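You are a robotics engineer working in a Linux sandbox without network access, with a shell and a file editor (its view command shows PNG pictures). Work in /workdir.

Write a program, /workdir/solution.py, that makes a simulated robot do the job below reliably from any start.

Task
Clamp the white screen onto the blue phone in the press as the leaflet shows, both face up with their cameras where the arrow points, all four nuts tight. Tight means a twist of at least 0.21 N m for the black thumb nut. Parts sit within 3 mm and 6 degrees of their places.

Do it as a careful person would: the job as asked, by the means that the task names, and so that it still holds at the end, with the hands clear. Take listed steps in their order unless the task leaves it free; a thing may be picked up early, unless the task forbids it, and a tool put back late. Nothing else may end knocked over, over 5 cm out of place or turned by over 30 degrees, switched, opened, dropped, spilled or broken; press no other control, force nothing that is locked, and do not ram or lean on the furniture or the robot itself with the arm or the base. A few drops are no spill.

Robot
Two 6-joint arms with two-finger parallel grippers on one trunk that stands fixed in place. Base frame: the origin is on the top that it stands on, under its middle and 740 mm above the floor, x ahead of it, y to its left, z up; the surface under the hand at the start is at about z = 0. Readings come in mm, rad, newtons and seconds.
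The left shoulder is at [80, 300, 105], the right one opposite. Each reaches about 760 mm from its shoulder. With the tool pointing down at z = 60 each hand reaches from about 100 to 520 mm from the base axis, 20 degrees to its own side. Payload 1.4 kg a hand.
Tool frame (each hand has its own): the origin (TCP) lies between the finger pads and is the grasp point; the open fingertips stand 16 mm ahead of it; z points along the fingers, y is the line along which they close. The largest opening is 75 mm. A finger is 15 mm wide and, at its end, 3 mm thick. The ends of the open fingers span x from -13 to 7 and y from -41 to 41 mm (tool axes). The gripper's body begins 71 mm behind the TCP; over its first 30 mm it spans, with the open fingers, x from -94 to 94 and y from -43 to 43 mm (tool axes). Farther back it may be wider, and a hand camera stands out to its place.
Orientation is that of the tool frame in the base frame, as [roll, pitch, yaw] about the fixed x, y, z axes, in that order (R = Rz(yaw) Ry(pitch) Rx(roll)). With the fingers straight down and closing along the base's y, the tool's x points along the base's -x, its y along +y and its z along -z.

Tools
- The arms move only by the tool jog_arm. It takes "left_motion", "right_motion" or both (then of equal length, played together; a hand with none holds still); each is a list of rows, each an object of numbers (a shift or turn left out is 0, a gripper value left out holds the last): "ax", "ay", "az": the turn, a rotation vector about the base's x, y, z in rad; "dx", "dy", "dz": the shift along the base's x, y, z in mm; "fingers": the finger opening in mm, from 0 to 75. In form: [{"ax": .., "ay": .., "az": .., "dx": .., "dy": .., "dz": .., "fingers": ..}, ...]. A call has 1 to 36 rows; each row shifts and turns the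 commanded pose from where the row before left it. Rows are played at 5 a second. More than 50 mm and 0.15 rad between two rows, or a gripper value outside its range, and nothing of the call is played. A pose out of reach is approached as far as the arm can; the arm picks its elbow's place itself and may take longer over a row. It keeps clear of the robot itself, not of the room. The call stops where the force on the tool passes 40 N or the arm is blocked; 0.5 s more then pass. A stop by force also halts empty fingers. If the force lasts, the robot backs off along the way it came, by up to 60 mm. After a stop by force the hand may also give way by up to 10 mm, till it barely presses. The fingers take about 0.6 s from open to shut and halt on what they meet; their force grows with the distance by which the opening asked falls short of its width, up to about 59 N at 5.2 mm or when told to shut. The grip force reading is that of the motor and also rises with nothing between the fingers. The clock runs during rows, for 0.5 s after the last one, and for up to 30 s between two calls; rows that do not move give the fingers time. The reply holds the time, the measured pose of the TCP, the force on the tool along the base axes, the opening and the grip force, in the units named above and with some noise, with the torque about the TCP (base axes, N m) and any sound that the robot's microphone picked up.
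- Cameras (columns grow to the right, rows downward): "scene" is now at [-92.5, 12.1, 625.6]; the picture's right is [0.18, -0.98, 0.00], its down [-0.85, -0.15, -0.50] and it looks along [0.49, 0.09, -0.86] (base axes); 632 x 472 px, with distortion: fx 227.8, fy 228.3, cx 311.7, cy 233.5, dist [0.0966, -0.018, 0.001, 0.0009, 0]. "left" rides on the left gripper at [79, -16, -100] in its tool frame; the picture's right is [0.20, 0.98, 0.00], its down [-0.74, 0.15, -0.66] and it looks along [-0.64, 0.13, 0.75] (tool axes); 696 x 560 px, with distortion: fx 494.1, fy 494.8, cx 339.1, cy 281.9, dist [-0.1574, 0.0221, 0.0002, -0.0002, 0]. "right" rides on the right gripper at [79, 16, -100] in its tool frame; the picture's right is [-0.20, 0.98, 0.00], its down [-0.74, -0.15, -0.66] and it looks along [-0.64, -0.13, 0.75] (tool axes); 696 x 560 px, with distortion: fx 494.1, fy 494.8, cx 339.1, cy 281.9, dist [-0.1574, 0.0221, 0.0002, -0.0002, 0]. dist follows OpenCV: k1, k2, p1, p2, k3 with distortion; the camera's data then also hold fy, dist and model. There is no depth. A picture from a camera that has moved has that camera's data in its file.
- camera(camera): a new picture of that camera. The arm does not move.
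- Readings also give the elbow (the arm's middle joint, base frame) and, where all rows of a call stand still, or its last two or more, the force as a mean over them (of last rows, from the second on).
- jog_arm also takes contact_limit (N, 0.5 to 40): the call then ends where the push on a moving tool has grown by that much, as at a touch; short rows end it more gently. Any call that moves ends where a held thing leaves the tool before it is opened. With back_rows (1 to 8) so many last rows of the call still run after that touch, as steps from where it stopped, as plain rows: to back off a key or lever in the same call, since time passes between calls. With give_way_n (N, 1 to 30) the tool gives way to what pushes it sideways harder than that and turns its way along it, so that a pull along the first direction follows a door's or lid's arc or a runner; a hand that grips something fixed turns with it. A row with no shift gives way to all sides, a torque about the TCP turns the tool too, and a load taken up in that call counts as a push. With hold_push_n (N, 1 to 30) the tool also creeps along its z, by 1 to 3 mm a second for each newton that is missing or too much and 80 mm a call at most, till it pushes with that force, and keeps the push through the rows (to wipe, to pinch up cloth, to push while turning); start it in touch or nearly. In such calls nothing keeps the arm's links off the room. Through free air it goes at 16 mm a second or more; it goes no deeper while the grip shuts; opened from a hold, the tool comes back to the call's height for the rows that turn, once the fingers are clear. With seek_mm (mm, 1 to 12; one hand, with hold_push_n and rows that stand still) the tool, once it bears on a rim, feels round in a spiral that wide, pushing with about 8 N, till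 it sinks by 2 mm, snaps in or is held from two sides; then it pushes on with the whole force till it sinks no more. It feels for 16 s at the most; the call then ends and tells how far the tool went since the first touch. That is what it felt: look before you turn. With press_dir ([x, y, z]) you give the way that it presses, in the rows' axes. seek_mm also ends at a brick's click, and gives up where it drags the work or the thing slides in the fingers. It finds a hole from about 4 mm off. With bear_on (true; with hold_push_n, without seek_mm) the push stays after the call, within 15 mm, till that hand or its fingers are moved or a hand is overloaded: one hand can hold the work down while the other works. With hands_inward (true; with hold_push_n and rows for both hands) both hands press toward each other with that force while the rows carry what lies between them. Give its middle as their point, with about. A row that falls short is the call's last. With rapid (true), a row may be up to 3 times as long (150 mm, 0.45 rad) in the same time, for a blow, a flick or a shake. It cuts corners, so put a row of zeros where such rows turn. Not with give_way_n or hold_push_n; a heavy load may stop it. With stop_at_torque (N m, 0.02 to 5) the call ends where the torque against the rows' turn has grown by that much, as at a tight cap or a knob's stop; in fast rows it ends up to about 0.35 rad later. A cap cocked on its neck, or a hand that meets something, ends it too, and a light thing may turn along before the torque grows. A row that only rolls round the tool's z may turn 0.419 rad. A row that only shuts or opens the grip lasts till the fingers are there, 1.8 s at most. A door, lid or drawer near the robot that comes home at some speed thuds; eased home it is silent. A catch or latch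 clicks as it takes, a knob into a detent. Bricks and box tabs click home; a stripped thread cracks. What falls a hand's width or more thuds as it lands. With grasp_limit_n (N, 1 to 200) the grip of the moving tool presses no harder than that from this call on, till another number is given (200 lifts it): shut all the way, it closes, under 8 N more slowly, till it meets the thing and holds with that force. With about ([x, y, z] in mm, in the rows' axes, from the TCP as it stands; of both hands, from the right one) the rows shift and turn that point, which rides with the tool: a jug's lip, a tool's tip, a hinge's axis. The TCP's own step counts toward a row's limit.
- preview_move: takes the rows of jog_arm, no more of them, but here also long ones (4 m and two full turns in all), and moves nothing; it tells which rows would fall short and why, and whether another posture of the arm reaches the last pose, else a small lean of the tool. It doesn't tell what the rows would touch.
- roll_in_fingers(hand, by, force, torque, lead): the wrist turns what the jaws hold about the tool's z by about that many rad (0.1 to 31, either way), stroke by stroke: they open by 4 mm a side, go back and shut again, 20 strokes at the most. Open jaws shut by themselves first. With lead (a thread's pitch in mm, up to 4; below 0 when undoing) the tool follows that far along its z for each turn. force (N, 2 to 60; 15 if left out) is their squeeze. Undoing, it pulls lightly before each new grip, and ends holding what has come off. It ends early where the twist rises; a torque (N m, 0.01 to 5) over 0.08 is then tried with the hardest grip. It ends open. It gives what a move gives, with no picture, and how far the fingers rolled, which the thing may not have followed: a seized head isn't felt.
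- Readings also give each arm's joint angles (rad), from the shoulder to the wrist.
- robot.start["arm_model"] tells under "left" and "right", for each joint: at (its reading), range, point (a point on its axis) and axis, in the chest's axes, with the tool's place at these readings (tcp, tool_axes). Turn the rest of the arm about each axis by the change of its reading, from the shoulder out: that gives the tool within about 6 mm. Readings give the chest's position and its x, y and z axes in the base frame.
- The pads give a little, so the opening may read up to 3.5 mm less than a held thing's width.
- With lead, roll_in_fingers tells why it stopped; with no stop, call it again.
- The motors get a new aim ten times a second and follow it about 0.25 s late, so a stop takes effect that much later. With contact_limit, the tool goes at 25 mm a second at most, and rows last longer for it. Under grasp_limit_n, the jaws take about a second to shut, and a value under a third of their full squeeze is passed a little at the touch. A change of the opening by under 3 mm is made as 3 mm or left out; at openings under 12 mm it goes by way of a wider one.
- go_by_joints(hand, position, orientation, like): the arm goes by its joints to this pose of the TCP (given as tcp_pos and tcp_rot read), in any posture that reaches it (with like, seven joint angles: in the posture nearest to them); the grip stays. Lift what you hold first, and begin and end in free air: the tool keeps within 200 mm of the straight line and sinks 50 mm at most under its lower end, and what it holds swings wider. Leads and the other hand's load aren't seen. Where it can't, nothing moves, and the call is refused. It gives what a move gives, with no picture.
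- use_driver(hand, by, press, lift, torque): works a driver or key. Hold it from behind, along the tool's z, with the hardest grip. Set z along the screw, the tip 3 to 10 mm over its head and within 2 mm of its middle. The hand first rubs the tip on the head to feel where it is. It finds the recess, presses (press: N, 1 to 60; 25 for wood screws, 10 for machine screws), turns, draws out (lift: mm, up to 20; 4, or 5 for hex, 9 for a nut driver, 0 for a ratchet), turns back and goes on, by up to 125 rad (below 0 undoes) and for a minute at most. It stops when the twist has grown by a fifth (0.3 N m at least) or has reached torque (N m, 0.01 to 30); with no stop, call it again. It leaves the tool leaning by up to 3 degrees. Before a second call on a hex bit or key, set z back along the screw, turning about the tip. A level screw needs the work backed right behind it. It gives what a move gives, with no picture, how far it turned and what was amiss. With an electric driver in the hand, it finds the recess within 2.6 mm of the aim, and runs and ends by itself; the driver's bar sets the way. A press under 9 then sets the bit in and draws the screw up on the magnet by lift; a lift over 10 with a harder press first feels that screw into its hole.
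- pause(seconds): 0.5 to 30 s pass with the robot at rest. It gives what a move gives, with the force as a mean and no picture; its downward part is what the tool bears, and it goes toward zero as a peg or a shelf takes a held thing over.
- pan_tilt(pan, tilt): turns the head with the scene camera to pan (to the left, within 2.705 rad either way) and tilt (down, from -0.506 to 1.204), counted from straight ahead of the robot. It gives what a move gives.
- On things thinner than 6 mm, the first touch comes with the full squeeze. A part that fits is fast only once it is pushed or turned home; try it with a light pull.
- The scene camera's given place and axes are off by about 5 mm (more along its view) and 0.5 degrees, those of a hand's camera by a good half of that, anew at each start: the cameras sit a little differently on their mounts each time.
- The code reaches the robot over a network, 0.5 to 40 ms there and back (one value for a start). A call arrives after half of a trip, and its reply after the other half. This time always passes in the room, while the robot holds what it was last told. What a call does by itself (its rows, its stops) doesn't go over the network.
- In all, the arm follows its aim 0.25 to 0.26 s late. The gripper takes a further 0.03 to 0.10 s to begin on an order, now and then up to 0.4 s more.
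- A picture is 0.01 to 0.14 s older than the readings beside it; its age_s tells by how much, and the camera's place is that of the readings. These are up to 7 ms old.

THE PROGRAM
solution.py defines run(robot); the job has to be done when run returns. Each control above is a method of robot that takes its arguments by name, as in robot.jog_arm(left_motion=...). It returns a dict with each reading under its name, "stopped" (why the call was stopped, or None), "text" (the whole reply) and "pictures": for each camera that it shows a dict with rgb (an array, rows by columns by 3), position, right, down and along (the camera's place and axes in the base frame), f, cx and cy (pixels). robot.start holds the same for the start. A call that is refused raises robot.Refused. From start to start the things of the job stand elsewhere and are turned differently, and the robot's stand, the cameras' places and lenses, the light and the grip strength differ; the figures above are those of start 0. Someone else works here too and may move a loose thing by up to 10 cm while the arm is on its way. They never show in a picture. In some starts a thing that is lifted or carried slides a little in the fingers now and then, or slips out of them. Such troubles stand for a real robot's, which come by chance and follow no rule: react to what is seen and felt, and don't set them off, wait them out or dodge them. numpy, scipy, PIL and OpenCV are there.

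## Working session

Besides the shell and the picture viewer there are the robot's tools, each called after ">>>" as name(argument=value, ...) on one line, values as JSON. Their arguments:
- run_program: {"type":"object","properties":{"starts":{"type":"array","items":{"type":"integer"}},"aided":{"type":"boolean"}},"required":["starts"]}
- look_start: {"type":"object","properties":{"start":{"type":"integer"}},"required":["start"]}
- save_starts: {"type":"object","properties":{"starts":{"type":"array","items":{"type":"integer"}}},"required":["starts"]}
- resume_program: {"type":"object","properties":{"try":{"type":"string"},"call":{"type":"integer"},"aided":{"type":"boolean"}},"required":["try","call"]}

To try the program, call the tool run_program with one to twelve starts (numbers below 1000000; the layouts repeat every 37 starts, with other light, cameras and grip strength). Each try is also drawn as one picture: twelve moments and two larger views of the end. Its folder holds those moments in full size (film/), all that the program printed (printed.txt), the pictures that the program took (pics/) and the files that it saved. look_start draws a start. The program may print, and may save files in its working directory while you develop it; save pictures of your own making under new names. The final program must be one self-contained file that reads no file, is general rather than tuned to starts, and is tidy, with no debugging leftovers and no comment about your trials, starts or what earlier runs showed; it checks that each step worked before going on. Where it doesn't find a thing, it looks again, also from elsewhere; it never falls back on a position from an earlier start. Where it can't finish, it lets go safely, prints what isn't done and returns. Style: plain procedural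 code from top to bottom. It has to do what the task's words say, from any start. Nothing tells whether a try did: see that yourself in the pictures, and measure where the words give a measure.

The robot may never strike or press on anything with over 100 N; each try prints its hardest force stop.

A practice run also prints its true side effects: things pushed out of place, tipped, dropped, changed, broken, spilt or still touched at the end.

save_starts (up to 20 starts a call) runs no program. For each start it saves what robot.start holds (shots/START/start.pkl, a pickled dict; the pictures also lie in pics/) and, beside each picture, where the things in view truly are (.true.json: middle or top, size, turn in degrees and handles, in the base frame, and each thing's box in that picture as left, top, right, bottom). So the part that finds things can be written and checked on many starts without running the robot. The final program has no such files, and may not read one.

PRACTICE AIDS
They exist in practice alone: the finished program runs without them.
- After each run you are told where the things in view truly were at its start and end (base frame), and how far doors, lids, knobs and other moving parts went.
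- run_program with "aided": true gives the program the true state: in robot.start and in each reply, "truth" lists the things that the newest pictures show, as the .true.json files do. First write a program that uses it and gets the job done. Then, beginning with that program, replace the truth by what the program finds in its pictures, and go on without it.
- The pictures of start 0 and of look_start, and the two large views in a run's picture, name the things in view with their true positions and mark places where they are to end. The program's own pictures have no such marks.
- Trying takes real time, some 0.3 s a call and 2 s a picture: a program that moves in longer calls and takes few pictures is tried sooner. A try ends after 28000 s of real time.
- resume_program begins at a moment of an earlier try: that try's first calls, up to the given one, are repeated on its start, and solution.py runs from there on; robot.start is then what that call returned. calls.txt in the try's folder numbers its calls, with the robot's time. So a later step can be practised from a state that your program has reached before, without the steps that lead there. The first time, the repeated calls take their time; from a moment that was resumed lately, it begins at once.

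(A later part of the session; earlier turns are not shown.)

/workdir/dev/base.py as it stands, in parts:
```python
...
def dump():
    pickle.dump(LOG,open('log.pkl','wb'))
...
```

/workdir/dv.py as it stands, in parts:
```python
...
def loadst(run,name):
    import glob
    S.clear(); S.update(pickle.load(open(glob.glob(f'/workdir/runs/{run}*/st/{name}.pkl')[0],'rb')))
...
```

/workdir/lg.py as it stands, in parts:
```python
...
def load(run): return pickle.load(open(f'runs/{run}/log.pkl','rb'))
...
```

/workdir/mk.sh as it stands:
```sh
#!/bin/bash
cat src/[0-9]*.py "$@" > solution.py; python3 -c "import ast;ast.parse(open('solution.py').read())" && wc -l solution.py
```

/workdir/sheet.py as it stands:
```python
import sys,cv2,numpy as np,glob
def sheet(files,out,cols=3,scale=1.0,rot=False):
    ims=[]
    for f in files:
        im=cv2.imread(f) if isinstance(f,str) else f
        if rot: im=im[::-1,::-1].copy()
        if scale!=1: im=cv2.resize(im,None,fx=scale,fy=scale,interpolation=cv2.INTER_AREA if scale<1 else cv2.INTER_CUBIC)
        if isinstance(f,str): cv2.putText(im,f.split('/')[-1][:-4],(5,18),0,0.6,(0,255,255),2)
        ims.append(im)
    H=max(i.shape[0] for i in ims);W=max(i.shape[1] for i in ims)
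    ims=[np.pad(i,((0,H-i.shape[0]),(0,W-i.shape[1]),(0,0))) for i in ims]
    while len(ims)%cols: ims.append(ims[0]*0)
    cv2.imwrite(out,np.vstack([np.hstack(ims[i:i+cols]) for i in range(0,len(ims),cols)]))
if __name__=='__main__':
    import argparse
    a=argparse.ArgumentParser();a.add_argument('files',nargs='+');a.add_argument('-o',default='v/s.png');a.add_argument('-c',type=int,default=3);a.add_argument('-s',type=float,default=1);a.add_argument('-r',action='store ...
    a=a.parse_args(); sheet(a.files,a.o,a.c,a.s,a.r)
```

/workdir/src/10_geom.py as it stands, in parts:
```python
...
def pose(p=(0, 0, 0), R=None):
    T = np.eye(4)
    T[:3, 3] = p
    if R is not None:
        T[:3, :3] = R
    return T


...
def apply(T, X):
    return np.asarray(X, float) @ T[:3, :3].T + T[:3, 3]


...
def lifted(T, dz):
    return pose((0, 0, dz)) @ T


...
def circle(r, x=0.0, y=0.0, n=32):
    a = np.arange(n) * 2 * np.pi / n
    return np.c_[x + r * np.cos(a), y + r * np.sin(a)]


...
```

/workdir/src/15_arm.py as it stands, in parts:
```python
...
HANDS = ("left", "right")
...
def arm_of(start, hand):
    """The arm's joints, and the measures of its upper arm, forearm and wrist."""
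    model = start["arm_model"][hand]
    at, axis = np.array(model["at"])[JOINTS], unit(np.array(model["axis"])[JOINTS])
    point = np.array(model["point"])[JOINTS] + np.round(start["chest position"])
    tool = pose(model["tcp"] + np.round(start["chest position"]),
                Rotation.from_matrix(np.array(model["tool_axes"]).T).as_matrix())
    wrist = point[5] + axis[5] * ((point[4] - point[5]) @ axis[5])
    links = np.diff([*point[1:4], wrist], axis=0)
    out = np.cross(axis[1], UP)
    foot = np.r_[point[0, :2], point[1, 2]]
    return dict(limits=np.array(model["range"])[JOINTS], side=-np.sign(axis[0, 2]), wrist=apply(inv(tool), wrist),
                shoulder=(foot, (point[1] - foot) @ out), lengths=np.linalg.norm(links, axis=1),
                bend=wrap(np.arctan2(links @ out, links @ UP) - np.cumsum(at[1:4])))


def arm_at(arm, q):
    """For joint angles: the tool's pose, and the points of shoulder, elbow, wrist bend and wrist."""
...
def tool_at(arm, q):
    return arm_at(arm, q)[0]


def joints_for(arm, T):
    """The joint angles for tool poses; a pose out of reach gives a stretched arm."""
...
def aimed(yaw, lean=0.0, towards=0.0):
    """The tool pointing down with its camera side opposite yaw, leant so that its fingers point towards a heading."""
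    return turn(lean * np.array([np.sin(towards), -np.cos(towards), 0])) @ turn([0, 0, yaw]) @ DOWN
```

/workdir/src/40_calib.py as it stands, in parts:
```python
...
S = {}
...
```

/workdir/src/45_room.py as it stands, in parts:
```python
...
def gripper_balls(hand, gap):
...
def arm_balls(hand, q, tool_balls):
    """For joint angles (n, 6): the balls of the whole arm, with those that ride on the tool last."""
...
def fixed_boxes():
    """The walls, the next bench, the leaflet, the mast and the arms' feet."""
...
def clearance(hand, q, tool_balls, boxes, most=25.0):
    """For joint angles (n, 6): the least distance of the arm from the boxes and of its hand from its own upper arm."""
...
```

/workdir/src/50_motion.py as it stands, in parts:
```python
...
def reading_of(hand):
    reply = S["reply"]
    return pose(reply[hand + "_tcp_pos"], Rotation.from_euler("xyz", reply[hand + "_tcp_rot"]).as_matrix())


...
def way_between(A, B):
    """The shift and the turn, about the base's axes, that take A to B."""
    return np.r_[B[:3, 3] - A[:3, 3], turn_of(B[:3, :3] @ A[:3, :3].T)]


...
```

```bash
cd /workdir && cat src/27_parts.py dev/dbg.py dv.py ev.sh t46.py
```

```text
# ---------------------------------------------------------------- the parts (own frames: on their foot, z up)

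SLAB_TOP, PIN_TOP, POST_TOP, PLATE_TOP = 14.0, 26.0, 68.0, 6.0
CORNERS = [(1, 1), (1, -1), (-1, -1), (-1, 1)]
POSTS = np.array(CORNERS) * (98.0, 35.0)
PINS = np.array(CORNERS) * (70.5, 37.0)
STANDS, STAND = [flat(-60, 125), flat(-220, 110)], ((-45, -20, 0), (45, 20, 11))  # of screen and phone, by the press


def arrow(tail, head, tip, shaft, wide, y):
    return np.array([[tail, -shaft], [head, -shaft], [head, -wide], [tip, 0], [head, wide], [head, shaft],
                     [tail, shaft]]) + (0, y)


def press_model():
    """x runs along the arrow."""
    slab = rect(-119.9, 119.9, -59.9, 59.9)
    pieces = [loft([(slab, 0), (slab, 12.6), (rect(-118.5, 118.5, -58.5, 58.5), SLAB_TOP)], ANY, crease=0),
              drawn(arrow(-40, 17.8, 40, 6.05, 15, 0), SLAB_TOP, ORANGE),
              drawn(arrow(-25, 11, 25, 2.4, 6, -52), SLAB_TOP, ORANGE)]
    pieces += [only_hiding(block(rect(*ends, -12, 12), 0, 5, ANY)) for ends in ((-143, -120), (120, 143))]
    for post, pin in zip(POSTS, PINS):
        rod, square = circle(3.9, *post, 24), rect(-3, 3, -3, 3) + pin
        pieces.append(loft([(rod, SLAB_TOP), (rod, 66.5), (circle(3.1, *post, 24), POST_TOP)], ANY, crease=0, smooth=True))
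        pieces.append(loft([(square, SLAB_TOP), (square, 24.2), (rect(-1.7, 1.7, -1.7, 1.7) + pin, PIN_TOP)], ANY))
    return make_model(pieces, 1.5)


def phone_model():
    """x runs towards the camera."""
    marks = [(rounded(60.1, 26.6, 4.5), LIGHT), (rect(-45.3, 15.1, -21.2, 21.2), DARK),
             (rect(20.2, 47.8, -21.2, 21.2), DARK), (rect(23.7, 36.6, -3.15, 16.8), LIGHT),
             (rect(25, 44.2, -14.3, -8), LIGHT), (rect(-56.8, -49.3, -14.7, 14.7), DARK),
             (circle(1, n=12) * (3.8, 4.7) + (54.8, 0), DARK)]
    body = only_hiding(block(rounded(63, 29.5, 4), 0, 8, ANY))
    return make_model([body] + [drawn(poly, 8, colour) for poly, colour in marks], 1.5)


def screen_model():
    """x runs towards the camera."""
    marks = [rect(-52.2, 48.5, -26.45, 26.45), circle(3.1, 56.05, 0, 12), rect(55, 56.8, 8.4, 19.9)]
    return make_model([block(rounded(63, 29.55, 4), 0.4, 2, LIGHT, crease=0)] + [drawn(m, 2, DARK) for m in marks], 1.5)


def pad_model():
    return make_model([block(rounded(62, 28.4, 4), 0.8, 10, YELLOW, smooth=True)], 1.5)


def plate_model():
    knob = [(circle(13.4), 14), (circle(14.65), 15.2), (circle(14.65), 32.4), (circle(13.4), 33.6)]
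    pieces = [block(rect(-112, 112, -48, 48), 0.8, PLATE_TOP, RED, crease=0.3), loft(knob, DARK, crease=0, smooth=True),
              only_hiding(block(circle(9), PLATE_TOP, 14, DARK))]
    return make_model(pieces + [drawn(circle(4.6, *post, 12), PLATE_TOP, DARK) for post in POSTS], 1.5)


def stop_model():
    """The origin is under the hole; the arms run along -x and -y."""
    arm = [(rect(-21, -6, -7, 3), 0), (rect(-21, -6, -7, 3), 11.2), (rect(-21, -6, -4.8, 3), 14)]
    return make_model([block(rect(-7, 8, -7, 8), 0, 14, DARK, crease=0), drawn(rect(-3.15, 3.15, -3.15, 3.15), 14, DARK),
                       loft(arm, DARK, crease=0), loft([(p[::-1, ::-1], z) for p, z in arm], DARK, crease=0)], 1.0, True)


def turned_over(height):
    return pose((0, 0, height), DOWN)


def spring_model():
    hole = drawn(circle(4.3, n=16), 12, DARK)
    return make_model([block(circle(9.47), 0, 12, GREEN, crease=0.3, smooth=True), hole, shifted(hole, turned_over(12))], 1.0)


def nut_model():
    rings = [(circle(13.65), 0), (circle(14.75), 1.1), (circle(14.75), 11.9), (circle(13.65), 13)]
    hole = drawn(circle(4.1, n=16), 13, DARK)
    return make_model([loft(rings, DARK, crease=0, smooth=True), hole, shifted(hole, turned_over(13))], 1.0)


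LEAFLET_FACE = pose((0, -96, 2), turn([np.radians(62), 0, 0]))


def leaflet_model():
    pictures = [rect(34, 166, 15, 74), np.array([[-89, 141], [-22, 123], [-9, 141], [-76, 158]]),
                np.array([[-155, 59], [-60, 28], [-45, 56], [-135, 78]])]
    pieces = [block(rect(-210, 210, 0, 298), -2, 0, LIGHT, crease=0)] + [drawn(p, 0, (0, -0.7, -0.7)) for p in pictures]
    return make_model([shifted(piece, LEAFLET_FACE) for piece in pieces], 4)


def part_kind(model, low, high, count, width, squeeze, **more):
    """A kind of part: its box, how many there are, its width in the fingers and the force that holds it."""
    return dict(model=model, low=np.array(low, float), high=np.array(high, float), count=count, width=width,
                squeeze=squeeze, **more)


PRESS, LEAFLET = press_model(), leaflet_model()
KINDS = {"stop": part_kind(stop_model(), (-21, -21, 0), (8, 8, 14), 4, 29, 30, colour="dark"),
         "phone": part_kind(phone_model(), (-63, -29.5, 0), (63, 29.5, 8), 1, 59, 25, colour="dark"),
         "screen": part_kind(screen_model(), (-63, -29.5, 0), (63, 29.5, 2), 1, 59, 15, colour="dark"),
         "pad": part_kind(pad_model(), (-62, -28.5, 0), (62, 28.5, 10), 1, 57, 5, colour="yellow"),
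         "plate": part_kind(plate_model(), (-112, -48, 0), (112, 48, PLATE_TOP), 1, 29.5, 45, colour="red"),
         "spring": part_kind(spring_model(), (-9.5, -9.5, 0), (9.5, 9.5, 12), 4, 19, 5, colour="green"),
         "nut": part_kind(nut_model(), (-15, -15, 0), (15, 15, 13), 4, 30, 25, colour="dark")}
ROUND = ("spring", "nut")
SOFT = {"spring": 1.7, "pad": 0.4}  # by how much it stays wider than the opening that holds it

# ======== dev only
import pickle,time,traceback,os
np.set_printoptions(precision=1,suppress=True,linewidth=200)
D=dict(calls=0,pics=0,t0=time.time(),truth={})
NAME={'corner stop':'stop','blue phone body':'phone','white screen':'screen','yellow foam pad':'pad','red press plate':'plate','rubber spring':'spring','black thumb nut':'nut'}
class Spy:
    def __init__(s,r): s.r=r; s.start=r.start; s.Refused=r.Refused
    def __getattr__(s,n):
        f=getattr(s.r,n)
        def g(**k):
            r=f(**k); D['calls']+=1; D['clock']=r.get('clock')
            if n=='camera': D['pics']+=1; D['pic']=r['pictures'][k['camera']]
            if r.get('truth'): D['truth']=r['truth']
            if r.get('stopped') or 'out of reach' in r['text']: say('  STOP',n,r.get('stopped'),[l for l in r['text'].split('\n') if 'reach' in l][:1])
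            for l in r['text'].split('\n'):
                if any(w in l.lower() for w in ('sound','heard','thud','click','crack')): say('  SOUND',l[:150])
            return r
        return g
def say(*a):
    with open('log.txt','a') as f: print('[%d p%d]'%(D['calls'],D['pics']),*a,file=f)
def tell(*a): say(*a); print(*a)
def plain(): return {k:v for k,v in S.items() if k not in('robot','lens','vantage')}|{'reply':{k:v for k,v in S['reply'].items() if k!='pictures'}}
def keep(name,full=False):
    d=plain()
    if full: d.update(lens={h:{k:v for k,v in l.items() if k not in('img','slopes')} for h,l in S['lens'].items()},vantage=S['vantage'])
    d['D']={k:D[k] for k in('calls','pics')}
    os.makedirs('st',exist_ok=True); pickle.dump(d,open('st/%s.pkl'%name,'wb'))
def hook(name,after=None,before=None):
    f=globals()[name]
    def g(*a,**k):
        if before: before(*a,**k)
        r=f(*a,**k)
        if after: after(r,*a,**k)
        return r
    globals()[name]=g
def _look(v,hand,*a):
    d=plain(); d['view']={k:x for k,x in v.items() if k not in('img','free')}; d['jpg']=cv2.imencode('.png',D['pic']['rgb'])[1]; d['free']=np.packbits(v['free'])
    os.makedirs('st',exist_ok=True); pickle.dump(d,open('st/p%d.pkl'%D['pics'],'wb'))
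hook('look',_look)
def ps(T): return '(%.1f %.1f %.1f y%.1f t%.1f)'%(*T[:3,3],np.degrees(yaw_of(T)),np.degrees(tilt_of(T)))
hook('learn_from_press',lambda r,v,*a: say('press',v['hand'],'none' if r is None else '%.2f %d %s'%(r['match'],r['length'],ps(press_pose()))))
hook('spot_parts',lambda r,v: say('spot',' '.join('%s%.2f@%d,%d'%(f['kind'],f['match'],*f['T'][:2,3]) for f in r)))
hook('travel',lambda r,*a,**k: r or say('TRAVEL FAILED',a[0],ps(a[1])))
hook('park',lambda r,*a,**k: r or say('PARK FAILED',a[0]))

def rel(T): return ps(inv(press_pose())@T)
def force(h): return np.array(S['reply'][h+'_wrist_force'])
hook('refit',lambda r,v,p,*a: say(' refit',p['kind'],'%.2f %d'%(r['match'],r['length']),'d',None if r['T'] is None else step_of(inv(p['T'])@r['T'])*[1,1,1,57.3,57.3,57.3]))
hook('plan_for',lambda p,k: say('PLAN',k,None if p is None else '%s slot %s cost %.1f seat %s gap %d at %s'%(p['hand'],p.get('slot','shove'),p['cost'],p['seat'].round(2).tolist(),p['gap'],ps(p['part']['T']))))
hook('take',lambda r,p: say('TAKE',r,'gap',gap_of(p['hand']),'grip',S['reply'][p['hand']+'_grip_force']))
hook('approach',lambda r,p: r is None and say('APPROACH FAILED'))
hook('put',lambda r,p: say('PUT',r))
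def _mv(r,h,poses,*a,**k):
    if len(poses) and k.get('step',45)<10: say('  mv',len(poses),'miss',way_between(poses[-1],tool_of(h))*[1,1,1,57.3,57.3,57.3],'F',force(h))
hook('move',_mv)
hook('settle',lambda r,h,T,*a,**k: say('  settle',r,way_between(T,tool_of(h))*[1,1,1,57.3,57.3,57.3],'F',force(h)))

hook('check_place',lambda r,h,p: say('SITS',p['placed'],p['kind']))
hook('lay_down',lambda r,*a: r and say('LAID'))
hook('get_rid_of_load',lambda r,*a: say('RID',r))
hook('get_ready',lambda r: (keep('ready',True),say('READY',r,lacking(KINDS))))
hook('do_kind',lambda r,k: (keep(k,True),say('KIND',k,r,'%d'%(time.time()-D['t0']))))
hook('swing',lambda r,st,to,f,**k: f or say('  turn %.2f'%angle_of(st),'%.2f'%twist_on(st['hand']),way_between(round_nut(st['nut'],st['grip'],[to])[0],tool_of(st['hand']))*[1,1,1,57.3,57.3,57.3],force(st['hand']),gap_of(st['hand'])))
hook('best_stance',lambda r,n: say('STANCE',n['slot'],r and '%s %.1f %.1f'%(r['hand'],r['lean'],r['begin']-r['end'])))
hook('turn_nut',lambda r,n,*a: say('NUT',n['slot'],np.round(a,2),'turned %.1f twist %.2f z %.1f'%(n['turned'],n['twist'],n['T'][2,3])))
hook('do_job',lambda r: tell('real %d'%(time.time()-D['t0']),' '.join('%.2f'%p.get('twist',0) for p in S['parts'] if p['kind']=='nut')))
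_run=run
def run(robot): _run(Spy(robot))
def restore(robot,run,name):
    import glob
    d=pickle.load(open(glob.glob('/workdir/runs/%s*/st/%s.pkl'%(run,name))[0],'rb')); D.update(d.pop('D',{})); S.clear(); S.update(d); S['robot']=Spy(robot)
import glob,json,pickle,sys,time
for f in sorted(glob.glob('/workdir/src/[0-9]*.py')):
    exec(compile(open(f).read(),f,'exec'))
from sheet import sheet
np.set_printoptions(precision=2,suppress=True,linewidth=200)
def rawview(p):
    R=np.array([p['right'],p['down'],p['along']]).T; U,_,V=np.linalg.svd(R)
    im=p['rgb']
    return dict(rgb=im,img=cv2.GaussianBlur(im.astype(np.float32),(0,0),0.7),f=p['f'],fy=p['fy'],cx=p['cx'],cy=p['cy'],dist=np.array(p['dist'],float),cam=pose(p['position'],U@V),free=np.ones(im.shape[:2],np.uint8))
def fileview(path):
    p=json.load(open(path+'.json')); p['rgb']=cv2.imread(path+'.png')[:,:,::-1].copy(); return rawview(p)
def overlay(view,items,s=2,gamma=0.7,crop=None,reach=3,rot=True):
    im=(255*(view['rgb'][:,:,::-1]/255.)**gamma).astype(np.uint8)
    im=cv2.resize(im,None,fx=s,fy=s,interpolation=cv2.INTER_CUBIC)
    for it in items:
        model,T=it[:2]
        i,uv,n,c,w=visible_edges(view,model,T,it[2] if len(it)>2 else ())
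        if not len(i): continue
        o,t=find_edges(view,uv,n,c,reach)
        for u,oo,tt in zip(uv,o,t):
            col=(0,255,0) if abs(oo)<0.5 and tt>0.3 else (0,255,255) if abs(oo)<1 and tt>0.3 else (255,0,0) if tt<=0.3 else (0,0,255)
            cv2.circle(im,(int(((u[0]+.5)*s-.5)*16),int(((u[1]+.5)*s-.5)*16)),14,col,-1,cv2.LINE_AA,4)
    if crop is not None:
        x,y,r=[int(v*s) for v in crop]; im=np.pad(im,((r,r),(r,r),(0,0)))[max(y,0):y+2*r,max(x,0):x+2*r]
    return im[::-1,::-1].copy() if rot else im
def mount_fit(views,h,gaps):
    M=nominal_mount(h); T=None
    c=M[:3,3]; A=np.eye(6); A[:3,3:]=-np.array([[0,-c[2],c[1]],[c[2],0,-c[0]],[-c[1],c[0],0]])
    info=A.T@spread(2.5,2.5,3.5,0.25,0.25,0.25)@A; mean=np.eye(4)
    for v,g in zip(views,gaps):
        v=dict(v); v['cam']=M; v['free']=np.ones_like(v['free']); v['free'][440:]=0
        m=finger_model(g)
        if T is None:
            sc,T=slid_to_edges(v,m,np.eye(4),28); T=fit(v,m,T,info,(12,8,6,4),mean=mean)['T']
        r=fit(v,m,T,info,(3,2,2),mean=mean); T=mean=r['T']; info=info+r['info']
    return inv(T)@M
def toolpose(last,h): return pose(last[h+'_tcp_pos'],Rotation.from_euler('xyz',last[h+'_tcp_rot']).as_matrix())
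def balanced(v,tab=None):
    tab=table_colour(v) if tab is None else tab
    v['img']=(v['img']*(150/tab)).astype(np.float32); v['tab']=tab; return v
def setup(s,L=None,M=None):
    import mont
    st=mont.load(s); S['arm']={h:arm_of(st,h) for h in HANDS}
    v=balanced(rawview(st['pictures']['scene'])); begin_filter(find_press(v)['T']); S['tab']={}
    if M is None:
        from lg import pic
        M={}
        for h in HANDS:
            ls=[l for l in L if l['name']=='fing' and l['cam']==h][:5]
            M[h]=mount_fit([rawview(pic(l)) for l in ls],h,[l['last'][h+'_finger_gap'] for l in ls])
    S['mount']=M
def handview(p,h,last=None,gap=75.1):
    v=rawview(p) if isinstance(p,dict) else fileview(p); M=S['mount'][h]
    T=toolpose(last,h) if last else v['cam']@inv(S['given'][h])
    if last: gap=last[h+'_finger_gap']; S.setdefault('given',{})[h]=inv(T)@v['cam']
    v.update(hand=h,reading=T,cam=corrected(h,T)@M); v['free']=free_of_gripper(v,M,gap)
    if h not in S['tab']: S['tab'][h]=table_colour(v)
    return balanced(v,S['tab'][h])
def topdown(v,T,z,a,b,s=6):
    g=np.stack(np.meshgrid(np.arange(-a,a,1/s),-np.arange(-b,b,1/s)),-1); uv=pixels_of(v,apply(T,np.dstack([g,np.full(g.shape[:2],z)]))).astype(np.float32)
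    im=cv2.remap(v['rgb'][:,:,::-1].copy(),uv,None,cv2.INTER_CUBIC)
    for x in range(-int(a//10)*10,int(a),10): cv2.line(im,(int((x+a)*s),0),(int((x+a)*s),8 if x else 20),(0,255,255))
    for y in range(-int(b//10)*10,int(b),10): cv2.line(im,(0,int((b-y)*s)),(8 if y else 20,int((b-y)*s)),(0,255,255))
    return im
def state0(s,last=None):
    import mont
    S.update(pickle.load(open(f'S{s}.pkl','rb'))); S['parts']=[]; S['held']=None; S['leaflet']=pickle.load(open('leaf.pkl','rb'))[s]
def fullview(l):
    S['reply']=l['last']; v=handview(l['reply']['pictures'][l['cam']],l['cam'],l['last']); paint_out_arms(v,l['cam']); return v
def loadp(run,n):
    import glob
    d=pickle.load(open(glob.glob(f'/workdir/runs/{run}*/st/p{n}.pkl')[0],'rb'))
    v=d.pop('view'); v['rgb']=cv2.imdecode(d.pop('jpg'),1); v['free']=np.unpackbits(d.pop('free')).reshape(v['rgb'].shape[:2])
    S.update(d); v['img']=cv2.GaussianBlur(v['rgb'].astype(np.float32),(0,0),0.7)*(150/S['table'][v['hand']]).astype(np.float32); return v
def ps(T): return '(%.1f %.1f %.1f y%.1f t%.1f)'%(*T[:3,3],np.degrees(yaw_of(T)),np.degrees(tilt_of(T)))
def cropat(v,X,r=110,s=2,items=(),gamma=0.8):
    u=pixels_of(v,X); return overlay(v,items,s,gamma,crop=(max(0,min(u[0],696)),max(0,min(u[1],560)),r))
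def loadst(run,name):
    import glob
    S.clear(); S.update(pickle.load(open(glob.glob(f'/workdir/runs/{run}*/st/{name}.pkl')[0],'rb')))
def loadv(f):
    d=pickle.load(open(f,'rb')); v=d.pop('view'); v['rgb']=cv2.imdecode(d.pop('jpg'),1); v['free']=np.unpackbits(d.pop('free')).reshape(v['rgb'].shape[:2]); S.update(d); S.setdefault('leaflet doubt',np.eye(6)); v['img']=cv2.GaussianBlur(v['rgb'].astype(np.float32),(0,0),0.7)*(150/S['table'][v['hand']]).astype(np.float32); return v
#!/bin/bash
# events of a run
for d in runs/$1*; do echo "== $d: $(tail -1 $d/printed.txt | cut -c1-100)"; grep -E "FAILED|TAKE False|PUT False|SITS False|RID|LAID|STOP|SOUND|None|slot shove" $d/log.txt | cut -c1-${2:-130} | head -${3:-14}; done
from dv import *
loadst('025_start4','screen'); print(S['parked'])
for h in HANDS:
    q=joints_now(h); print(h,q,clearance(h,np.array([q,PARKED]),gripper_balls(h,gap_of(h)),obstacles(h,passing=True)))
p=plan_for('pad'); tool=tool_on(p['part'],p['seat']); T=backed(tool,free_height('left',tool,backed,45)); q=joints_of('left',T); print(q,leeway('left',q),clearance('left',q[None],gripper_balls('left',73),obstacles('left',passing=True)))
t=time.time(); r=route('left',q,73); print(r is not None,time.time()-t)
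t=time.time(); r=route('left',PARKED,73); print(r is not None,time.time()-t)
```

```bash
cd /workdir && cat t38.py; ls dev; grep -h -A1 "STOP" runs/025*/log.txt | cut -c1-330 | head -20; grep -n "preview" runs/*/calls.txt | head -3
```

```text
from tp import *
def setq(h,q):
    T=as_read(h,tool_for(h,q)); S['reply'].update({h+'_tcp_pos':T[:3,3],h+'_tcp_rot':Rotation.from_matrix(T[:3,:3]).as_euler('xyz'),h+'_finger_gap':50})
for s in (4,0,5,14,20,33,15):
    real(s); G={h:[PARKED] for h in HANDS}
    for part in S['parts']:
        for h in HANDS:
            o=pick_options(h,part) or pick_options(h,part,ROLLS)
            if o: tool=tool_on(part,o[0][1]); G[h].append(joints_of(h,backed(tool,free_height(h,tool,backed,45))))
    n=f=0; ts=[]; ex=[]; rg=np.random.default_rng(1)
    for h in HANDS:
        for i in range(len(G[h])):
            for j in rg.choice(len(G[h]),3):
                if i==j: continue
                setq(h,G[h][i]); t=time.time(); r=route(h,G[h][j],50); ts.append(time.time()-t); n+=1
                if r is None: f+=1; print('  fail',h,G[h][i],G[h][j],clearance(h,np.array([G[h][i],G[h][j]]),gripper_balls(h,50),obstacles(h,passing=True)))
                else: ex.append(len(r)/len(between(G[h][i],G[h][j])))
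    print(s,n,f,'time mean %.2f max %.2f'%(np.mean(ts),max(ts)),'stretch %.2f %.2f'%(np.mean(ex),max(ex)),flush=True)
base.py
dbg.py
e1.py
e2.py
e3.py
e4.py
e5.py
e6.py
e7.py
e8.py
e9.py
expl.py
h.py
kin.py
[122 p45]   STOP jog_arm None ["left hand out of reach, approached as far as the arm can: row 2 (row 2: the arm would meet the robot's body; short by 34.0 mm and 0.0 rad)"]
[122 p45]   settle False [-6.   0.2 33.5 -0.1 -0.2  0.5] F [ 0.  -0.4  0.8]
--
[124 p46]   STOP jog_arm None ["left hand out of reach, approached as far as the arm can: row 1 (row 1: the arm would meet the robot's body; short by 37.0 mm and 0.017 rad)"]
[124 p46]   settle False [-5.8  1.4 35.7 -0.1 -0.1  0.8] F [-1.3 -1.   1.4]
[125 p46]   STOP jog_arm None ["left hand out of reach, approached as far as the arm can: row 1 (row 1: the arm would meet the robot's body; short by 5.0 mm and 0.0 rad)"]
[125 p46]   mv 1 miss [-7.1  1.8 49.6 -0.  -0.1  0.8] F [-0.7 -0.4  1.7]
[126 p46]   STOP jog_arm None ["left hand out of reach, approached as far as the arm can: row 1 (row 1: the arm would meet the robot's body; short by 6.0 mm and 0.0 rad)"]
[126 p46]   mv 1 miss [-7.1  1.9 49.6 -0.  -0.1  0.8] F [-0.3 -0.2  1.6]
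--
[130 p47]   STOP jog_arm None ["left hand out of reach, approached as far as the arm can: row 2 (row 2: the arm would meet the robot's body; short by 26.0 mm and 0.0 rad)"]
[130 p47]   settle False [-0.7 -3.7 27.8 -0.  -0.2 -0.2] F [ 0.1 -0.6  6.6]
--
[132 p48]   STOP jog_arm None ["left hand out of reach, approached as far as the arm can: row 1 (row 1: the arm would meet the robot's body; short by 31.0 mm and 0.0 rad)"]
[132 p48]   settle False [-0.5 -3.8 29.8 -0.1 -0.1 -0.3] F [-0.7 -1.   6.7]
[133 p48]   STOP jog_arm None ["left hand out of reach, approached as far as the arm can: row 1 (row 1: the arm would meet the robot's body; short by 5.0 mm and 0.0 rad)"]
[133 p48]   mv 1 miss [-1.4 -5.  44.9 -0.1 -0.1 -0.3] F [ 0.1 -0.6  6.1]
[134 p48]   STOP jog_arm None ["left hand out of reach, approached as far as the arm can: row 1 (row 1: the arm would meet the robot's body; short by 6.0 mm and 0.0 rad)"]
[134 p48]   mv 1 miss [-1.4 -5.  44.9 -0.1 -0.1 -0.3] F [-0.7  0.7  6.1]
--
```

```bash
cd /workdir && cat > dev/e10.py <<'EOF'
def run(robot):
    S.clear(); S.update(robot=robot, reply=robot.start)
    arm={h:arm_of(robot.start,h) for h in HANDS}
    h='left'; A=reading_of(h); out=[]
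    def row(A,B):
        w=way_between(A,B); return dict(zip(("dx","dy","dz","ax","ay","az"),map(float,w)))
    for q in ([0.9,0.3,1.5,1.2,1.57,0],[1.8,0.0,2.0,1.1,1.57,0],[2.25,-0.4,2.4,1.2,1.9,1.2],[1.8,0.6,1.2,1.2,1.57,0]):
        B=tool_at(arm[h],np.array(q)); t=time.time()
        r=robot.preview_move(left_motion=[row(A,B)])
        print(B[:3,3],time.time()-t,{k:v for k,v in r.items() if k!='pictures' and 'left' not in k and 'right' not in k})
EOF
./mk.sh dev/dbg.py dev/e10.py
```

```text
2117 solution.py
```

>>> resume_program(try="025_start4", call=1)

```text
start 4: the program ran to its end; ended at 1 s after 4 calls; force stops 0; side effects: none; picture: runs/026_start4/film.png
truly, at the start (base frame, mm): corner stop middle [201.0, -25.0, 7.0], turned -136.0 degrees; corner stop middle [85.0, 50.0, 7.0], turned 115.0 degrees; corner stop middle [296.0, -232.0, 7.0], turned -65.0 degrees; corner stop middle [150.0, 207.0, 7.0], turned -67.0 degrees; blue phone body middle [273.0, 129.0, 15.0], turned -7.0 degrees; white screen middle [407.0, 34.0, 12.0], turned -47.0 degrees; yellow foam pad middle [13.0, 162.0, 5.0], turned 126.0 degrees; red press plate middle [587.0, -275.0, 17.0], turned 20.0 degrees; rubber spring middle [366.0, -360.0, 6.0], turned -36.0 degrees; rubber spring middle [527.0, -70.0, 6.0], turned 8.0 degrees; rubber spring middle [415.0, -503.0, 6.0], turned 21.0 degrees; rubber spring middle [469.0, -491.0, 6.0], turned 80.0 degrees; black thumb nut middle [115.0, -74.0, 7.0], turned -20.0 degrees; black thumb nut middle [490.0, -167.0, 7.0], turned 18.0 degrees; black thumb nut middle [346.0, -289.0, 7.0], turned 113.0 degrees; black thumb nut middle [295.0, -372.0, 7.0], turned 45.0 degrees
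truly, at the end (base frame, mm): corner stop middle [201.0, -25.0, 7.0], turned -136.0 degrees; corner stop middle [85.0, 50.0, 7.0], turned 115.0 degrees; corner stop middle [296.0, -232.0, 7.0], turned -65.0 degrees; corner stop middle [150.0, 207.0, 7.0], turned -67.0 degrees; blue phone body middle [273.0, 129.0, 15.0], turned -7.0 degrees; white screen middle [407.0, 34.0, 12.0], turned -47.0 degrees; yellow foam pad middle [13.0, 162.0, 5.0], turned 126.0 degrees; red press plate middle [587.0, -275.0, 17.0], turned 20.0 degrees; rubber spring middle [366.0, -360.0, 6.0], turned -36.0 degrees; rubber spring middle [527.0, -70.0, 6.0], turned 8.0 degrees; rubber spring middle [415.0, -503.0, 6.0], turned 21.0 degrees; rubber spring middle [469.0, -491.0, 6.0], turned 80.0 degrees; black thumb nut middle [115.0, -74.0, 7.0], turned -20.0 degrees; black thumb nut middle [490.0, -167.0, 7.0], turned 18.0 degrees; black thumb nut middle [346.0, -289.0, 7.0], turned 113.0 degrees; black thumb nut middle [295.0, -372.0, 7.0], turned 45.0 degrees
[271.7  33.1 116. ] 0.05433249473571777 {'stopped': None, 'text': 'every row is in reach', 'every row is in reach': ''}
[ 6.8 72.3 79.8] 0.08594536781311035 {'stopped': None, 'text': "left hand would fall short: row 1 (row 1: the arm would meet the robot's body; short by 60.0 mm and 0.314 rad; no clear posture reaches the last pose from here; it does with the tool turned by [-0.436, -0.279, 0.017] rad about the base axes)"}
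[-12.9 185.8  57.6] 0.07773947715759277 {'stopped': None, 'text': "left hand would fall short: row 1 (row 1: the arm would meet the robot's body; short by 91.0 mm and 0.314 rad; no clear posture reaches the last pose from here; it does with the tool turned by [0.227, -0.436, 0.14] rad about the base axes)"}
[ -33.6 -101.    81.7] 0.0939188003540039 {'stopped': None, 'text': "left hand would fall short: row 1 (row 1: the arm would meet the robot's body; short by 156.0 mm and 0.593 rad; no clear posture reaches the last pose from here; it does with the tool turned by [0.122, 0.506, -0.07] rad about the base axes)"}
```

```bash
cd /workdir && cat > dev/e10.py <<'EOF'
def run(robot):
    S.clear(); S.update(robot=robot, reply=robot.start)
    arm={h:arm_of(robot.start,h) for h in HANDS}; out=[]; rg=np.random.default_rng(0)
    for h in HANDS:
        A=reading_of(h); q0=joints_for(arm[h],A); lim=arm[h]['limits'].T; n=0
        while n<(1500 if h=='left' else 500):
            s=1 if h=='left' else -1
            p=np.array([rg.uniform(-80,330),s*rg.uniform(-150,520),rg.uniform(8,150)])
            T=pose(p,aimed(rg.uniform(-np.pi,np.pi),rg.uniform(0,0.8)*rg.uniform(0.2,1),rg.uniform(-np.pi,np.pi)))
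            q=joints_for(arm[h],T)
            if np.minimum(q-np.maximum(lim[0],[-2.4,-0.7,0.38,-9,0.5,-9]),np.minimum(lim[1],[2.4,9,2.8,9,2.65,9])-q).min()<0.04: continue
            qh=joints_for(arm[h],lifted(T,110))
            if np.minimum(qh-lim[0],lim[1]-qh).min()<0.02: continue
            Q=np.vstack([np.linspace(q0,qh,15)[1:],joints_for(arm[h],np.array([lifted(T,z) for z in np.linspace(110,0,23)[1:]]))])
            P=[A]+list(tool_at(arm[h],Q))
            rows=[dict(zip(("dx","dy","dz","ax","ay","az"),map(float,way_between(a,b)))) for a,b in zip(P,P[1:])]
            try: r=robot.preview_move(**{h+'_motion':rows})
            except robot.Refused as e: continue
            n+=1; out.append((h,Q,r['text']))
    pickle.dump((arm,out),open('prev.pkl','wb'))
EOF
./mk.sh dev/dbg.py dev/e10.py
```

```text
2127 solution.py
```

>>> resume_program(try="025_start4", call=1)

```text
start 4: the program ran to its end; ended at 35 s after 2000 calls; force stops 0; side effects: none; picture: runs/027_start4/film.png
truly, at the start (base frame, mm): corner stop middle [201.0, -25.0, 7.0], turned -136.0 degrees; corner stop middle [85.0, 50.0, 7.0], turned 115.0 degrees; corner stop middle [296.0, -232.0, 7.0], turned -65.0 degrees; corner stop middle [150.0, 207.0, 7.0], turned -67.0 degrees; blue phone body middle [273.0, 129.0, 15.0], turned -7.0 degrees; white screen middle [407.0, 34.0, 12.0], turned -47.0 degrees; yellow foam pad middle [13.0, 162.0, 5.0], turned 126.0 degrees; red press plate middle [587.0, -275.0, 17.0], turned 20.0 degrees; rubber spring middle [366.0, -360.0, 6.0], turned -36.0 degrees; rubber spring middle [527.0, -70.0, 6.0], turned 8.0 degrees; rubber spring middle [415.0, -503.0, 6.0], turned 21.0 degrees; rubber spring middle [469.0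, -491.0, 6.0], turned 80.0 degrees; black thumb nut middle [115.0, -74.0, 7.0], turned -20.0 degrees; black thumb nut middle [490.0, -167.0, 7.0], turned 18.0 degrees; black thumb nut middle [346.0, -289.0, 7.0], turned 113.0 degrees; black thumb nut middle [295.0, -372.0, 7.0], turned 45.0 degrees
truly, at the end (base frame, mm): corner stop middle [201.0, -25.0, 7.0], turned -136.0 degrees; corner stop middle [85.0, 50.0, 7.0], turned 115.0 degrees; corner stop middle [296.0, -232.0, 7.0], turned -65.0 degrees; corner stop middle [150.0, 207.0, 7.0], turned -67.0 degrees; blue phone body middle [273.0, 129.0, 15.0], turned -7.0 degrees; white screen middle [407.0, 34.0, 12.0], turned -47.0 degrees; yellow foam pad middle [13.0, 162.0, 5.0], turned 126.0 degrees; red press plate middle [587.0, -275.0, 17.0], turned 20.0 degrees; rubber spring middle [366.0, -360.0, 6.0], turned -36.0 degrees; rubber spring middle [527.0, -70.0, 6.0], turned 8.0 degrees; rubber spring middle [415.0, -503.0, 6.0], turned 21.0 degrees; rubber spring middle [469.0, -491.0, 6.0], turned 80.0 degrees; black thumb nut middle [115.0, -74.0, 7.0], turned -20.0 degrees; black thumb nut middle [490.0, -167.0, 7.0], turned 18.0 degrees; black thumb nut middle [346.0, -289.0, 7.0], turned 113.0 degrees; black thumb nut middle [295.0, -372.0, 7.0], turned 45.0 degrees
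```

```bash
cd /workdir && cat > t47.py <<'EOF'
from dv import *
import re,collections
arm,out=pickle.load(open(glob.glob('runs/027_start4/prev.pkl')[0],'rb'))
c=collections.Counter(); ex={}
for h,Q,t in out:
    k=re.sub(r'[-\d.]+','N',t.split('(')[1].split(';')[0]) if '(' in t else t
    c[k]+=1; ex[k]=t
for k,n in c.most_common(): print(n,k,'|',ex[k][:260])
EOF
python t47.py
```

```text
1493 every row is in reach | every row is in reach
507 row N: the arm would meet the robot's body | right hand would fall short: row 33, 34, 35, 36 (row 33: the arm would meet the robot's body; short by 7.0 mm and 0.0 rad; no clear posture reaches the last pose from here; it does with the tool turned by [-0.262, 0.035, -0.052] rad about the base axes)
```

```bash
cd /workdir && cat > t48.py <<'EOF'
from dv import *
import re,collections
arm,out=pickle.load(open(glob.glob('runs/027_start4/prev.pkl')[0],'rb'))
loadst('025_start4','ready'); S['state'][:24]=0; S['arm']=arm
def samples():
    X={h:[] for h in HANDS}
    for h,Q,t in out:
        bad=[] if 'every' in t else [int(x)-1 for x in re.findall(r'\d+',t.split('short:')[1].split('(')[0])]
        n=bad[0] if bad else 36
        for k in range(14 if not bad else max(min(14,n-1),0),min(n+1,36)):
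            if k==n or k==n-1 or k==35 or k%5==0: X[h].append((*Q[k],k==n,k))
    return {h:np.array(X[h]) for h in HANDS}
X=samples()
if __name__=='__main__':
  for h in HANDS:
    q,b,k=X[h][:,:6],X[h][:,6]>0,X[h][:,7]
    fb=fixed_boxes()[4:]
    c=clearance(h,q,gripper_balls(h,45),fb,60)
    print(h,len(q),b.sum(),'blocked clr pct',np.percentile(c[b],[5,25,50,75,90,95,100]),'free',np.percentile(c[~b],[0,1,5,10,25]))
    print(' blocked with c>0',(b&(c>0)).sum(),'free with c<0',(~b&(c<0)).sum())
    if h=='left':
        T,P=arm_at(arm[h],q)
        for i in np.flatnonzero(b&(c>3))[:25]:
            print(int(k[i]),q[i].round(2),'c %.0f'%c[i],'tcp',T[i,:3,3].round(),'z',T[i,:3,2].round(2),'x',T[i,:3,0].round(1),'wr',P[i,3].round(),'bend',P[i,2].round())
EOF
python t48.py
```

```text
left 6865 372 blocked clr pct [-80.88 -65.5  -52.35 -19.76   6.17  14.63  36.79] free [-88.81 -70.95 -44.04 -23.54  16.82]
 blocked with c>0 44 free with c<0 1133
23 [-1.52 -0.57  2.44  1.21  1.74  0.92] c 14 tcp [ 71. 418.  68.] z [-0.17  0.07 -0.98] x [ 0.8 -0.6 -0.2] wr [ 66. 433. 239.] bend [ 66. 429. 313.]
32 [ 2.04 -0.5   2.51  0.99  1.75  0.81] c 17 tcp [ -7. 172.  42.] z [ 0.09 -0.2  -0.97] x [-0.3  0.9 -0.2] wr [ -7. 166. 214.] bend [ -3. 175. 287.]
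22 [-1.96 -0.33  2.35  1.19  1.29  0.38] c 32 tcp [ 70. 439.  77.] z [ 0.28  0.05 -0.96] x [ 0.7 -0.7  0.2] wr [ -7. 463. 229.] bend [ -9. 467. 303.]
25 [-1.96 -0.51  2.42  1.24  1.64  0.69] c 8 tcp [ 34. 404.  69.] z [-0.07 -0.03 -1.  ] x [ 0.9 -0.5 -0. ] wr [  7. 430. 236.] bend [  7. 431. 310.]
25 [-1.44 -0.38  2.38  1.26  1.64  0.73] c 21 tcp [ 92. 405.  66.] z [-0.08 -0.11 -0.99] x [ 0.6 -0.8  0. ] wr [ 80. 459. 229.] bend [ 81. 468. 302.]
23 [ 1.73 -0.61  2.46  1.28  1.57 -1.6 ] c 9 tcp [ 82. 168.  72.] z [-0.01 -0.02 -1.  ] x [ 1.  -0.2 -0. ] wr [ 40. 180. 239.] bend [ 41. 181. 313.]
34 [ 1.36 -0.32  2.58  0.84  1.79 -2.02] c 34 tcp [173. 127.  19.] z [ 0.22  0.   -0.98] x [ 0.9 -0.2  0.2] wr [ 94. 136. 172.] bend [ 94. 139. 246.]
32 [ 1.3  -0.31  2.45  1.    1.57 -0.68] c 10 tcp [125. 167.  35.] z [-0.   -0.01 -1.  ] x [ 0.4  0.9 -0. ] wr [107. 128. 201.] bend [107. 128. 275.]
18 [ 1.53 -0.55  2.35  1.34  1.61 -0.79] c 13 tcp [102. 196.  94.] z [ 0.04 -0.   -1.  ] x [0.7 0.7 0. ] wr [ 65. 165. 259.] bend [ 65. 165. 333.]
24 [-1.48 -0.33  2.33  1.2   1.67 -0.59] c 17 tcp [ 31. 435.  72.] z [-0.11 -0.05 -0.99] x [-0.6 -0.8  0.1] wr [ 77. 477. 233.] bend [ 77. 482. 307.]
20 [-2.03 -0.54  2.34  1.34  1.57 -0.61] c 6 tcp [ -6. 378.  94.] z [ 0. -0. -1.] x [-0.2 -1.   0. ] wr [  0. 422. 260.] bend [  0. 422. 334.]
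23 [ 1.14 -0.59  2.45  1.25  1.54 -1.26] c 5 tcp [144. 207.  70.] z [-0.02 -0.04 -1.  ] x [ 0.7  0.7 -0. ] wr [114. 184. 237.] bend [113. 186. 311.]
27 [ 2.31 -0.56  2.44  1.21  1.64  0.97] c 8 tcp [-40. 229.  68.] z [ 0.01 -0.08 -1.  ] x [-0.2  1.  -0.1] wr [-32. 200. 237.] bend [-30. 203. 311.]
27 [-1.33 -0.59  2.48  1.22  1.55  1.77] c 12 tcp [139. 425.  65.] z [ 0.03  0.02 -1.  ] x [ 1. -0.  0.] wr [ 90. 424. 230.] bend [ 90. 422. 304.]
34 [ 1.39 -0.57  2.48  1.05  1.5   0.98] c 34 tcp [ 38. 148.  64.] z [-0.04 -0.19 -0.98] x [-0.9  0.4 -0. ] wr [ 85. 161. 229.] bend [ 82. 174. 301.]
23 [-1.25 -0.51  2.42  1.17  1.53 -1.35] c 31 tcp [ 71. 450.  68.] z [ 0.05  0.05 -1.  ] x [-1.   0.1 -0. ] wr [106. 438. 236.] bend [104. 434. 310.]
22 [ 1.37 -0.56  2.39  1.28  1.59 -0.88] c 9 tcp [118. 199.  83.] z [ 0.02 -0.03 -1.  ] x [ 0.6  0.8 -0. ] wr [ 87. 169. 249.] bend [ 87. 171. 323.]
33 [ 2.1  -0.34  2.53  0.93  1.52 -1.05] c 8 tcp [ 11. 156.  19.] z [-0.05  0.   -1.  ] x [ 1.  -0.  -0.1] wr [-24. 156. 187.] bend [-23. 157. 261.]
30 [-1.48 -0.32  2.55  1.13  1.94 -1.24] c 19 tcp [-30. 416.  48.] z [-0.38 -0.17 -0.91] x [-0.9 -0.2  0.4] wr [ 73. 452. 182.] bend [ 74. 468. 254.]
28 [-1.79 -0.53  2.41  1.16  1.62  0.74] c 26 tcp [ 52. 433.  72.] z [-0.07  0.09 -0.99] x [ 0.8 -0.6 -0.1] wr [ 29. 442. 243.] bend [ 31. 434. 316.]
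29 [-1.46 -0.57  2.55  0.99  1.41  0.71] c 29 tcp [130. 429.  50.] z [ 0.18  0.16 -0.97] x [ 0.6 -0.8 -0. ] wr [ 75. 439. 213.] bend [ 73. 425. 286.]
35 [-0.35 -0.61  2.58  1.05  1.47  1.18] c 14 tcp [201. 291.  45.] z [ 0.14 -0.05 -0.99] x [-0. -1.  0.] wr [179. 344. 208.] bend [171. 341. 281.]
26 [-1.44 -0.4   2.39  1.23  1.68  0.72] c 24 tcp [ 86. 410.  64.] z [-0.12 -0.06 -0.99] x [ 0.5 -0.8 -0. ] wr [ 81. 457. 230.] bend [ 82. 463. 303.]
22 [-1.79 -0.56  2.42  1.26  1.65  1.63] c 20 tcp [ 59. 443.  73.] z [-0.08 -0.   -1.  ] x [ 1.   0.3 -0.1] wr [ 31. 430. 242.] bend [ 31. 429. 316.]
32 [ 1.04 -0.07  2.44  1.02  1.26  1.05] c 37 tcp [ 55. 136.  27.] z [-0.39  0.05 -0.92] x [-0.9 -0.1  0.4] wr [159. 131. 163.] bend [169. 116. 234.]
right 2282 135 blocked clr pct [-77.71 -67.01 -50.89 -21.37  -0.2   11.85  41.56] free [-88.3  -67.81 -47.46 -31.09   8.07]
 blocked with c>0 14 free with c<0 474
```

```bash
cd /workdir && cat > t49.py <<'EOF'
from t48 import *
import matplotlib; matplotlib.use('Agg'); import matplotlib.pyplot as plt
fig,ax=plt.subplots(2,4,figsize=(17,8)); ax=ax.ravel()
for h in HANDS:
    q,b,k=X[h][:,:6],X[h][:,6]>0,X[h][:,7]
    fb=fixed_boxes()[4:]
    mast=clearance(h,q,gripper_balls(h,45),fb[:1],60)
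    B=arm_balls(h,q,gripper_balls(h,45))
    into,half,m=fb[0]; d=np.abs(apply(into,B[:,2:,:3]))-half; mast=(np.linalg.norm(np.maximum(d,0),axis=-1)+np.minimum(d.max(-1),0)-B[:,2:,3]).min(1)-m
    g=(mast>5)&(q[:,2]>1.9); q,b=q[g],b[g]
    T,P=arm_at(arm[h],q); foot=arm[h]['shoulder'][0]
    s=1 if h=='left' else -1
    for a,(name,p) in zip(ax,[('tcp',(0,0,0)),('body-80',(0,0,-80)),('wrist',arm[h]['wrist']),('cam',(87,-18*s,-109)),('back',(-80,0,-95)),('motor',(-44,0,-150))]):
        Y=T[:,:3,:3]@np.array(p,float)+T[:,:3,3]; r=np.linalg.norm((Y-foot)[:,:2],axis=1)
        a.plot(r[~b],Y[~b,2],'g.',ms=2); a.plot(r[b],Y[b,2],'r.',ms=5); a.set_title(name); a.set_xlim(0,260)
    ax[6].plot(q[~b,2],q[~b,3],'g.',ms=2); ax[6].plot(q[b,2],q[b,3],'r.',ms=5)
    ax[7].plot(q[~b,2],q[~b,1],'g.',ms=2); ax[7].plot(q[b,2],q[b,1],'r.',ms=5)
plt.tight_layout(); plt.savefig('v/s.png',dpi=70)
EOF
python t49.py
```

```text
Traceback (most recent call last):
  File "/workdir/t49.py", line 2, in <module>
    import matplotlib; matplotlib.use('Agg'); import matplotlib.pyplot as plt
    ^^^^^^^^^^^^^^^^^
ModuleNotFoundError: No module named 'matplotlib'
```

View /workdir/v/s.png

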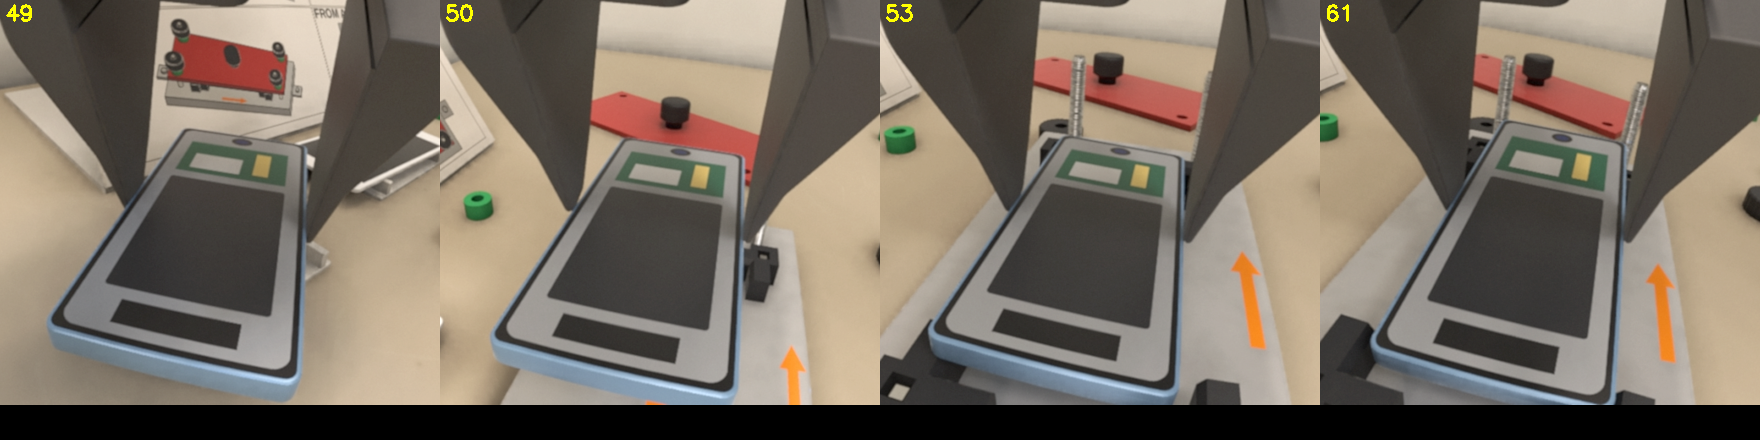

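```bash
cd /workdir && cat > t49.py <<'EOF'
from t48 import *
def data():
  for h in HANDS:
    q,b,k=X[h][:,:6],X[h][:,6]>0,X[h][:,7]
    fb=fixed_boxes()[4:]
    B=arm_balls(h,q,gripper_balls(h,45))
    into,half,m=fb[0]; d=np.abs(apply(into,B[:,2:,:3]))-half; mast=(np.linalg.norm(np.maximum(d,0),axis=-1)+np.minimum(d.max(-1),0)-B[:,2:,3]).min(1)-m
    g=(mast>5)&(q[:,2]>1.9); yield h,q[g],b[g]
if __name__=='__main__':
  ims=[np.full((330,330,3),255,np.uint8) for _ in range(8)]
  def plot(i,x,y,b,xr,yr,name):
    for c in (0,1):
        for a,d in zip(x[b==c],y[b==c]): cv2.circle(ims[i],(int((a-xr[0])/(xr[1]-xr[0])*330),int(330-(d-yr[0])/(yr[1]-yr[0])*330)),1+c,(0,0,255) if c else (0,170,0),-1)
    cv2.putText(ims[i],'%s %s %s'%(name,xr,yr),(3,14),0,0.45,(0,0,0)); cv2.rectangle(ims[i],(0,0),(329,329),(0,0,0))
  for h,q,b in data():
    T,P=arm_at(arm[h],q); foot=arm[h]['shoulder'][0]
    s=1 if h=='left' else -1
    for i,(name,p) in enumerate([('tcp',(0,0,0)),('body-80',(0,0,-80)),('wrist',arm[h]['wrist']),('cam',(87,-18*s,-109)),('back',(-80,0,-95)),('motor',(-44,0,-150))]):
        Y=T[:,:3,:3]@np.array(p,float)+T[:,:3,3]; r=np.linalg.norm((Y-foot)[:,:2],axis=1)
        plot(i,r,Y[:,2],b,(0,300),(0,300),name)
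    plot(6,q[:,2],q[:,3],b,(1.9,2.8),(0,1.7),'q3 q4'); plot(7,q[:,2],q[:,1],b,(1.9,2.8),(-0.8,0.5),'q3 q2')
  cv2.imwrite('v/s.png',np.vstack([np.hstack(ims[:4]),np.hstack(ims[4:])]))
EOF
python t49.py
```

```text
(no output)
```

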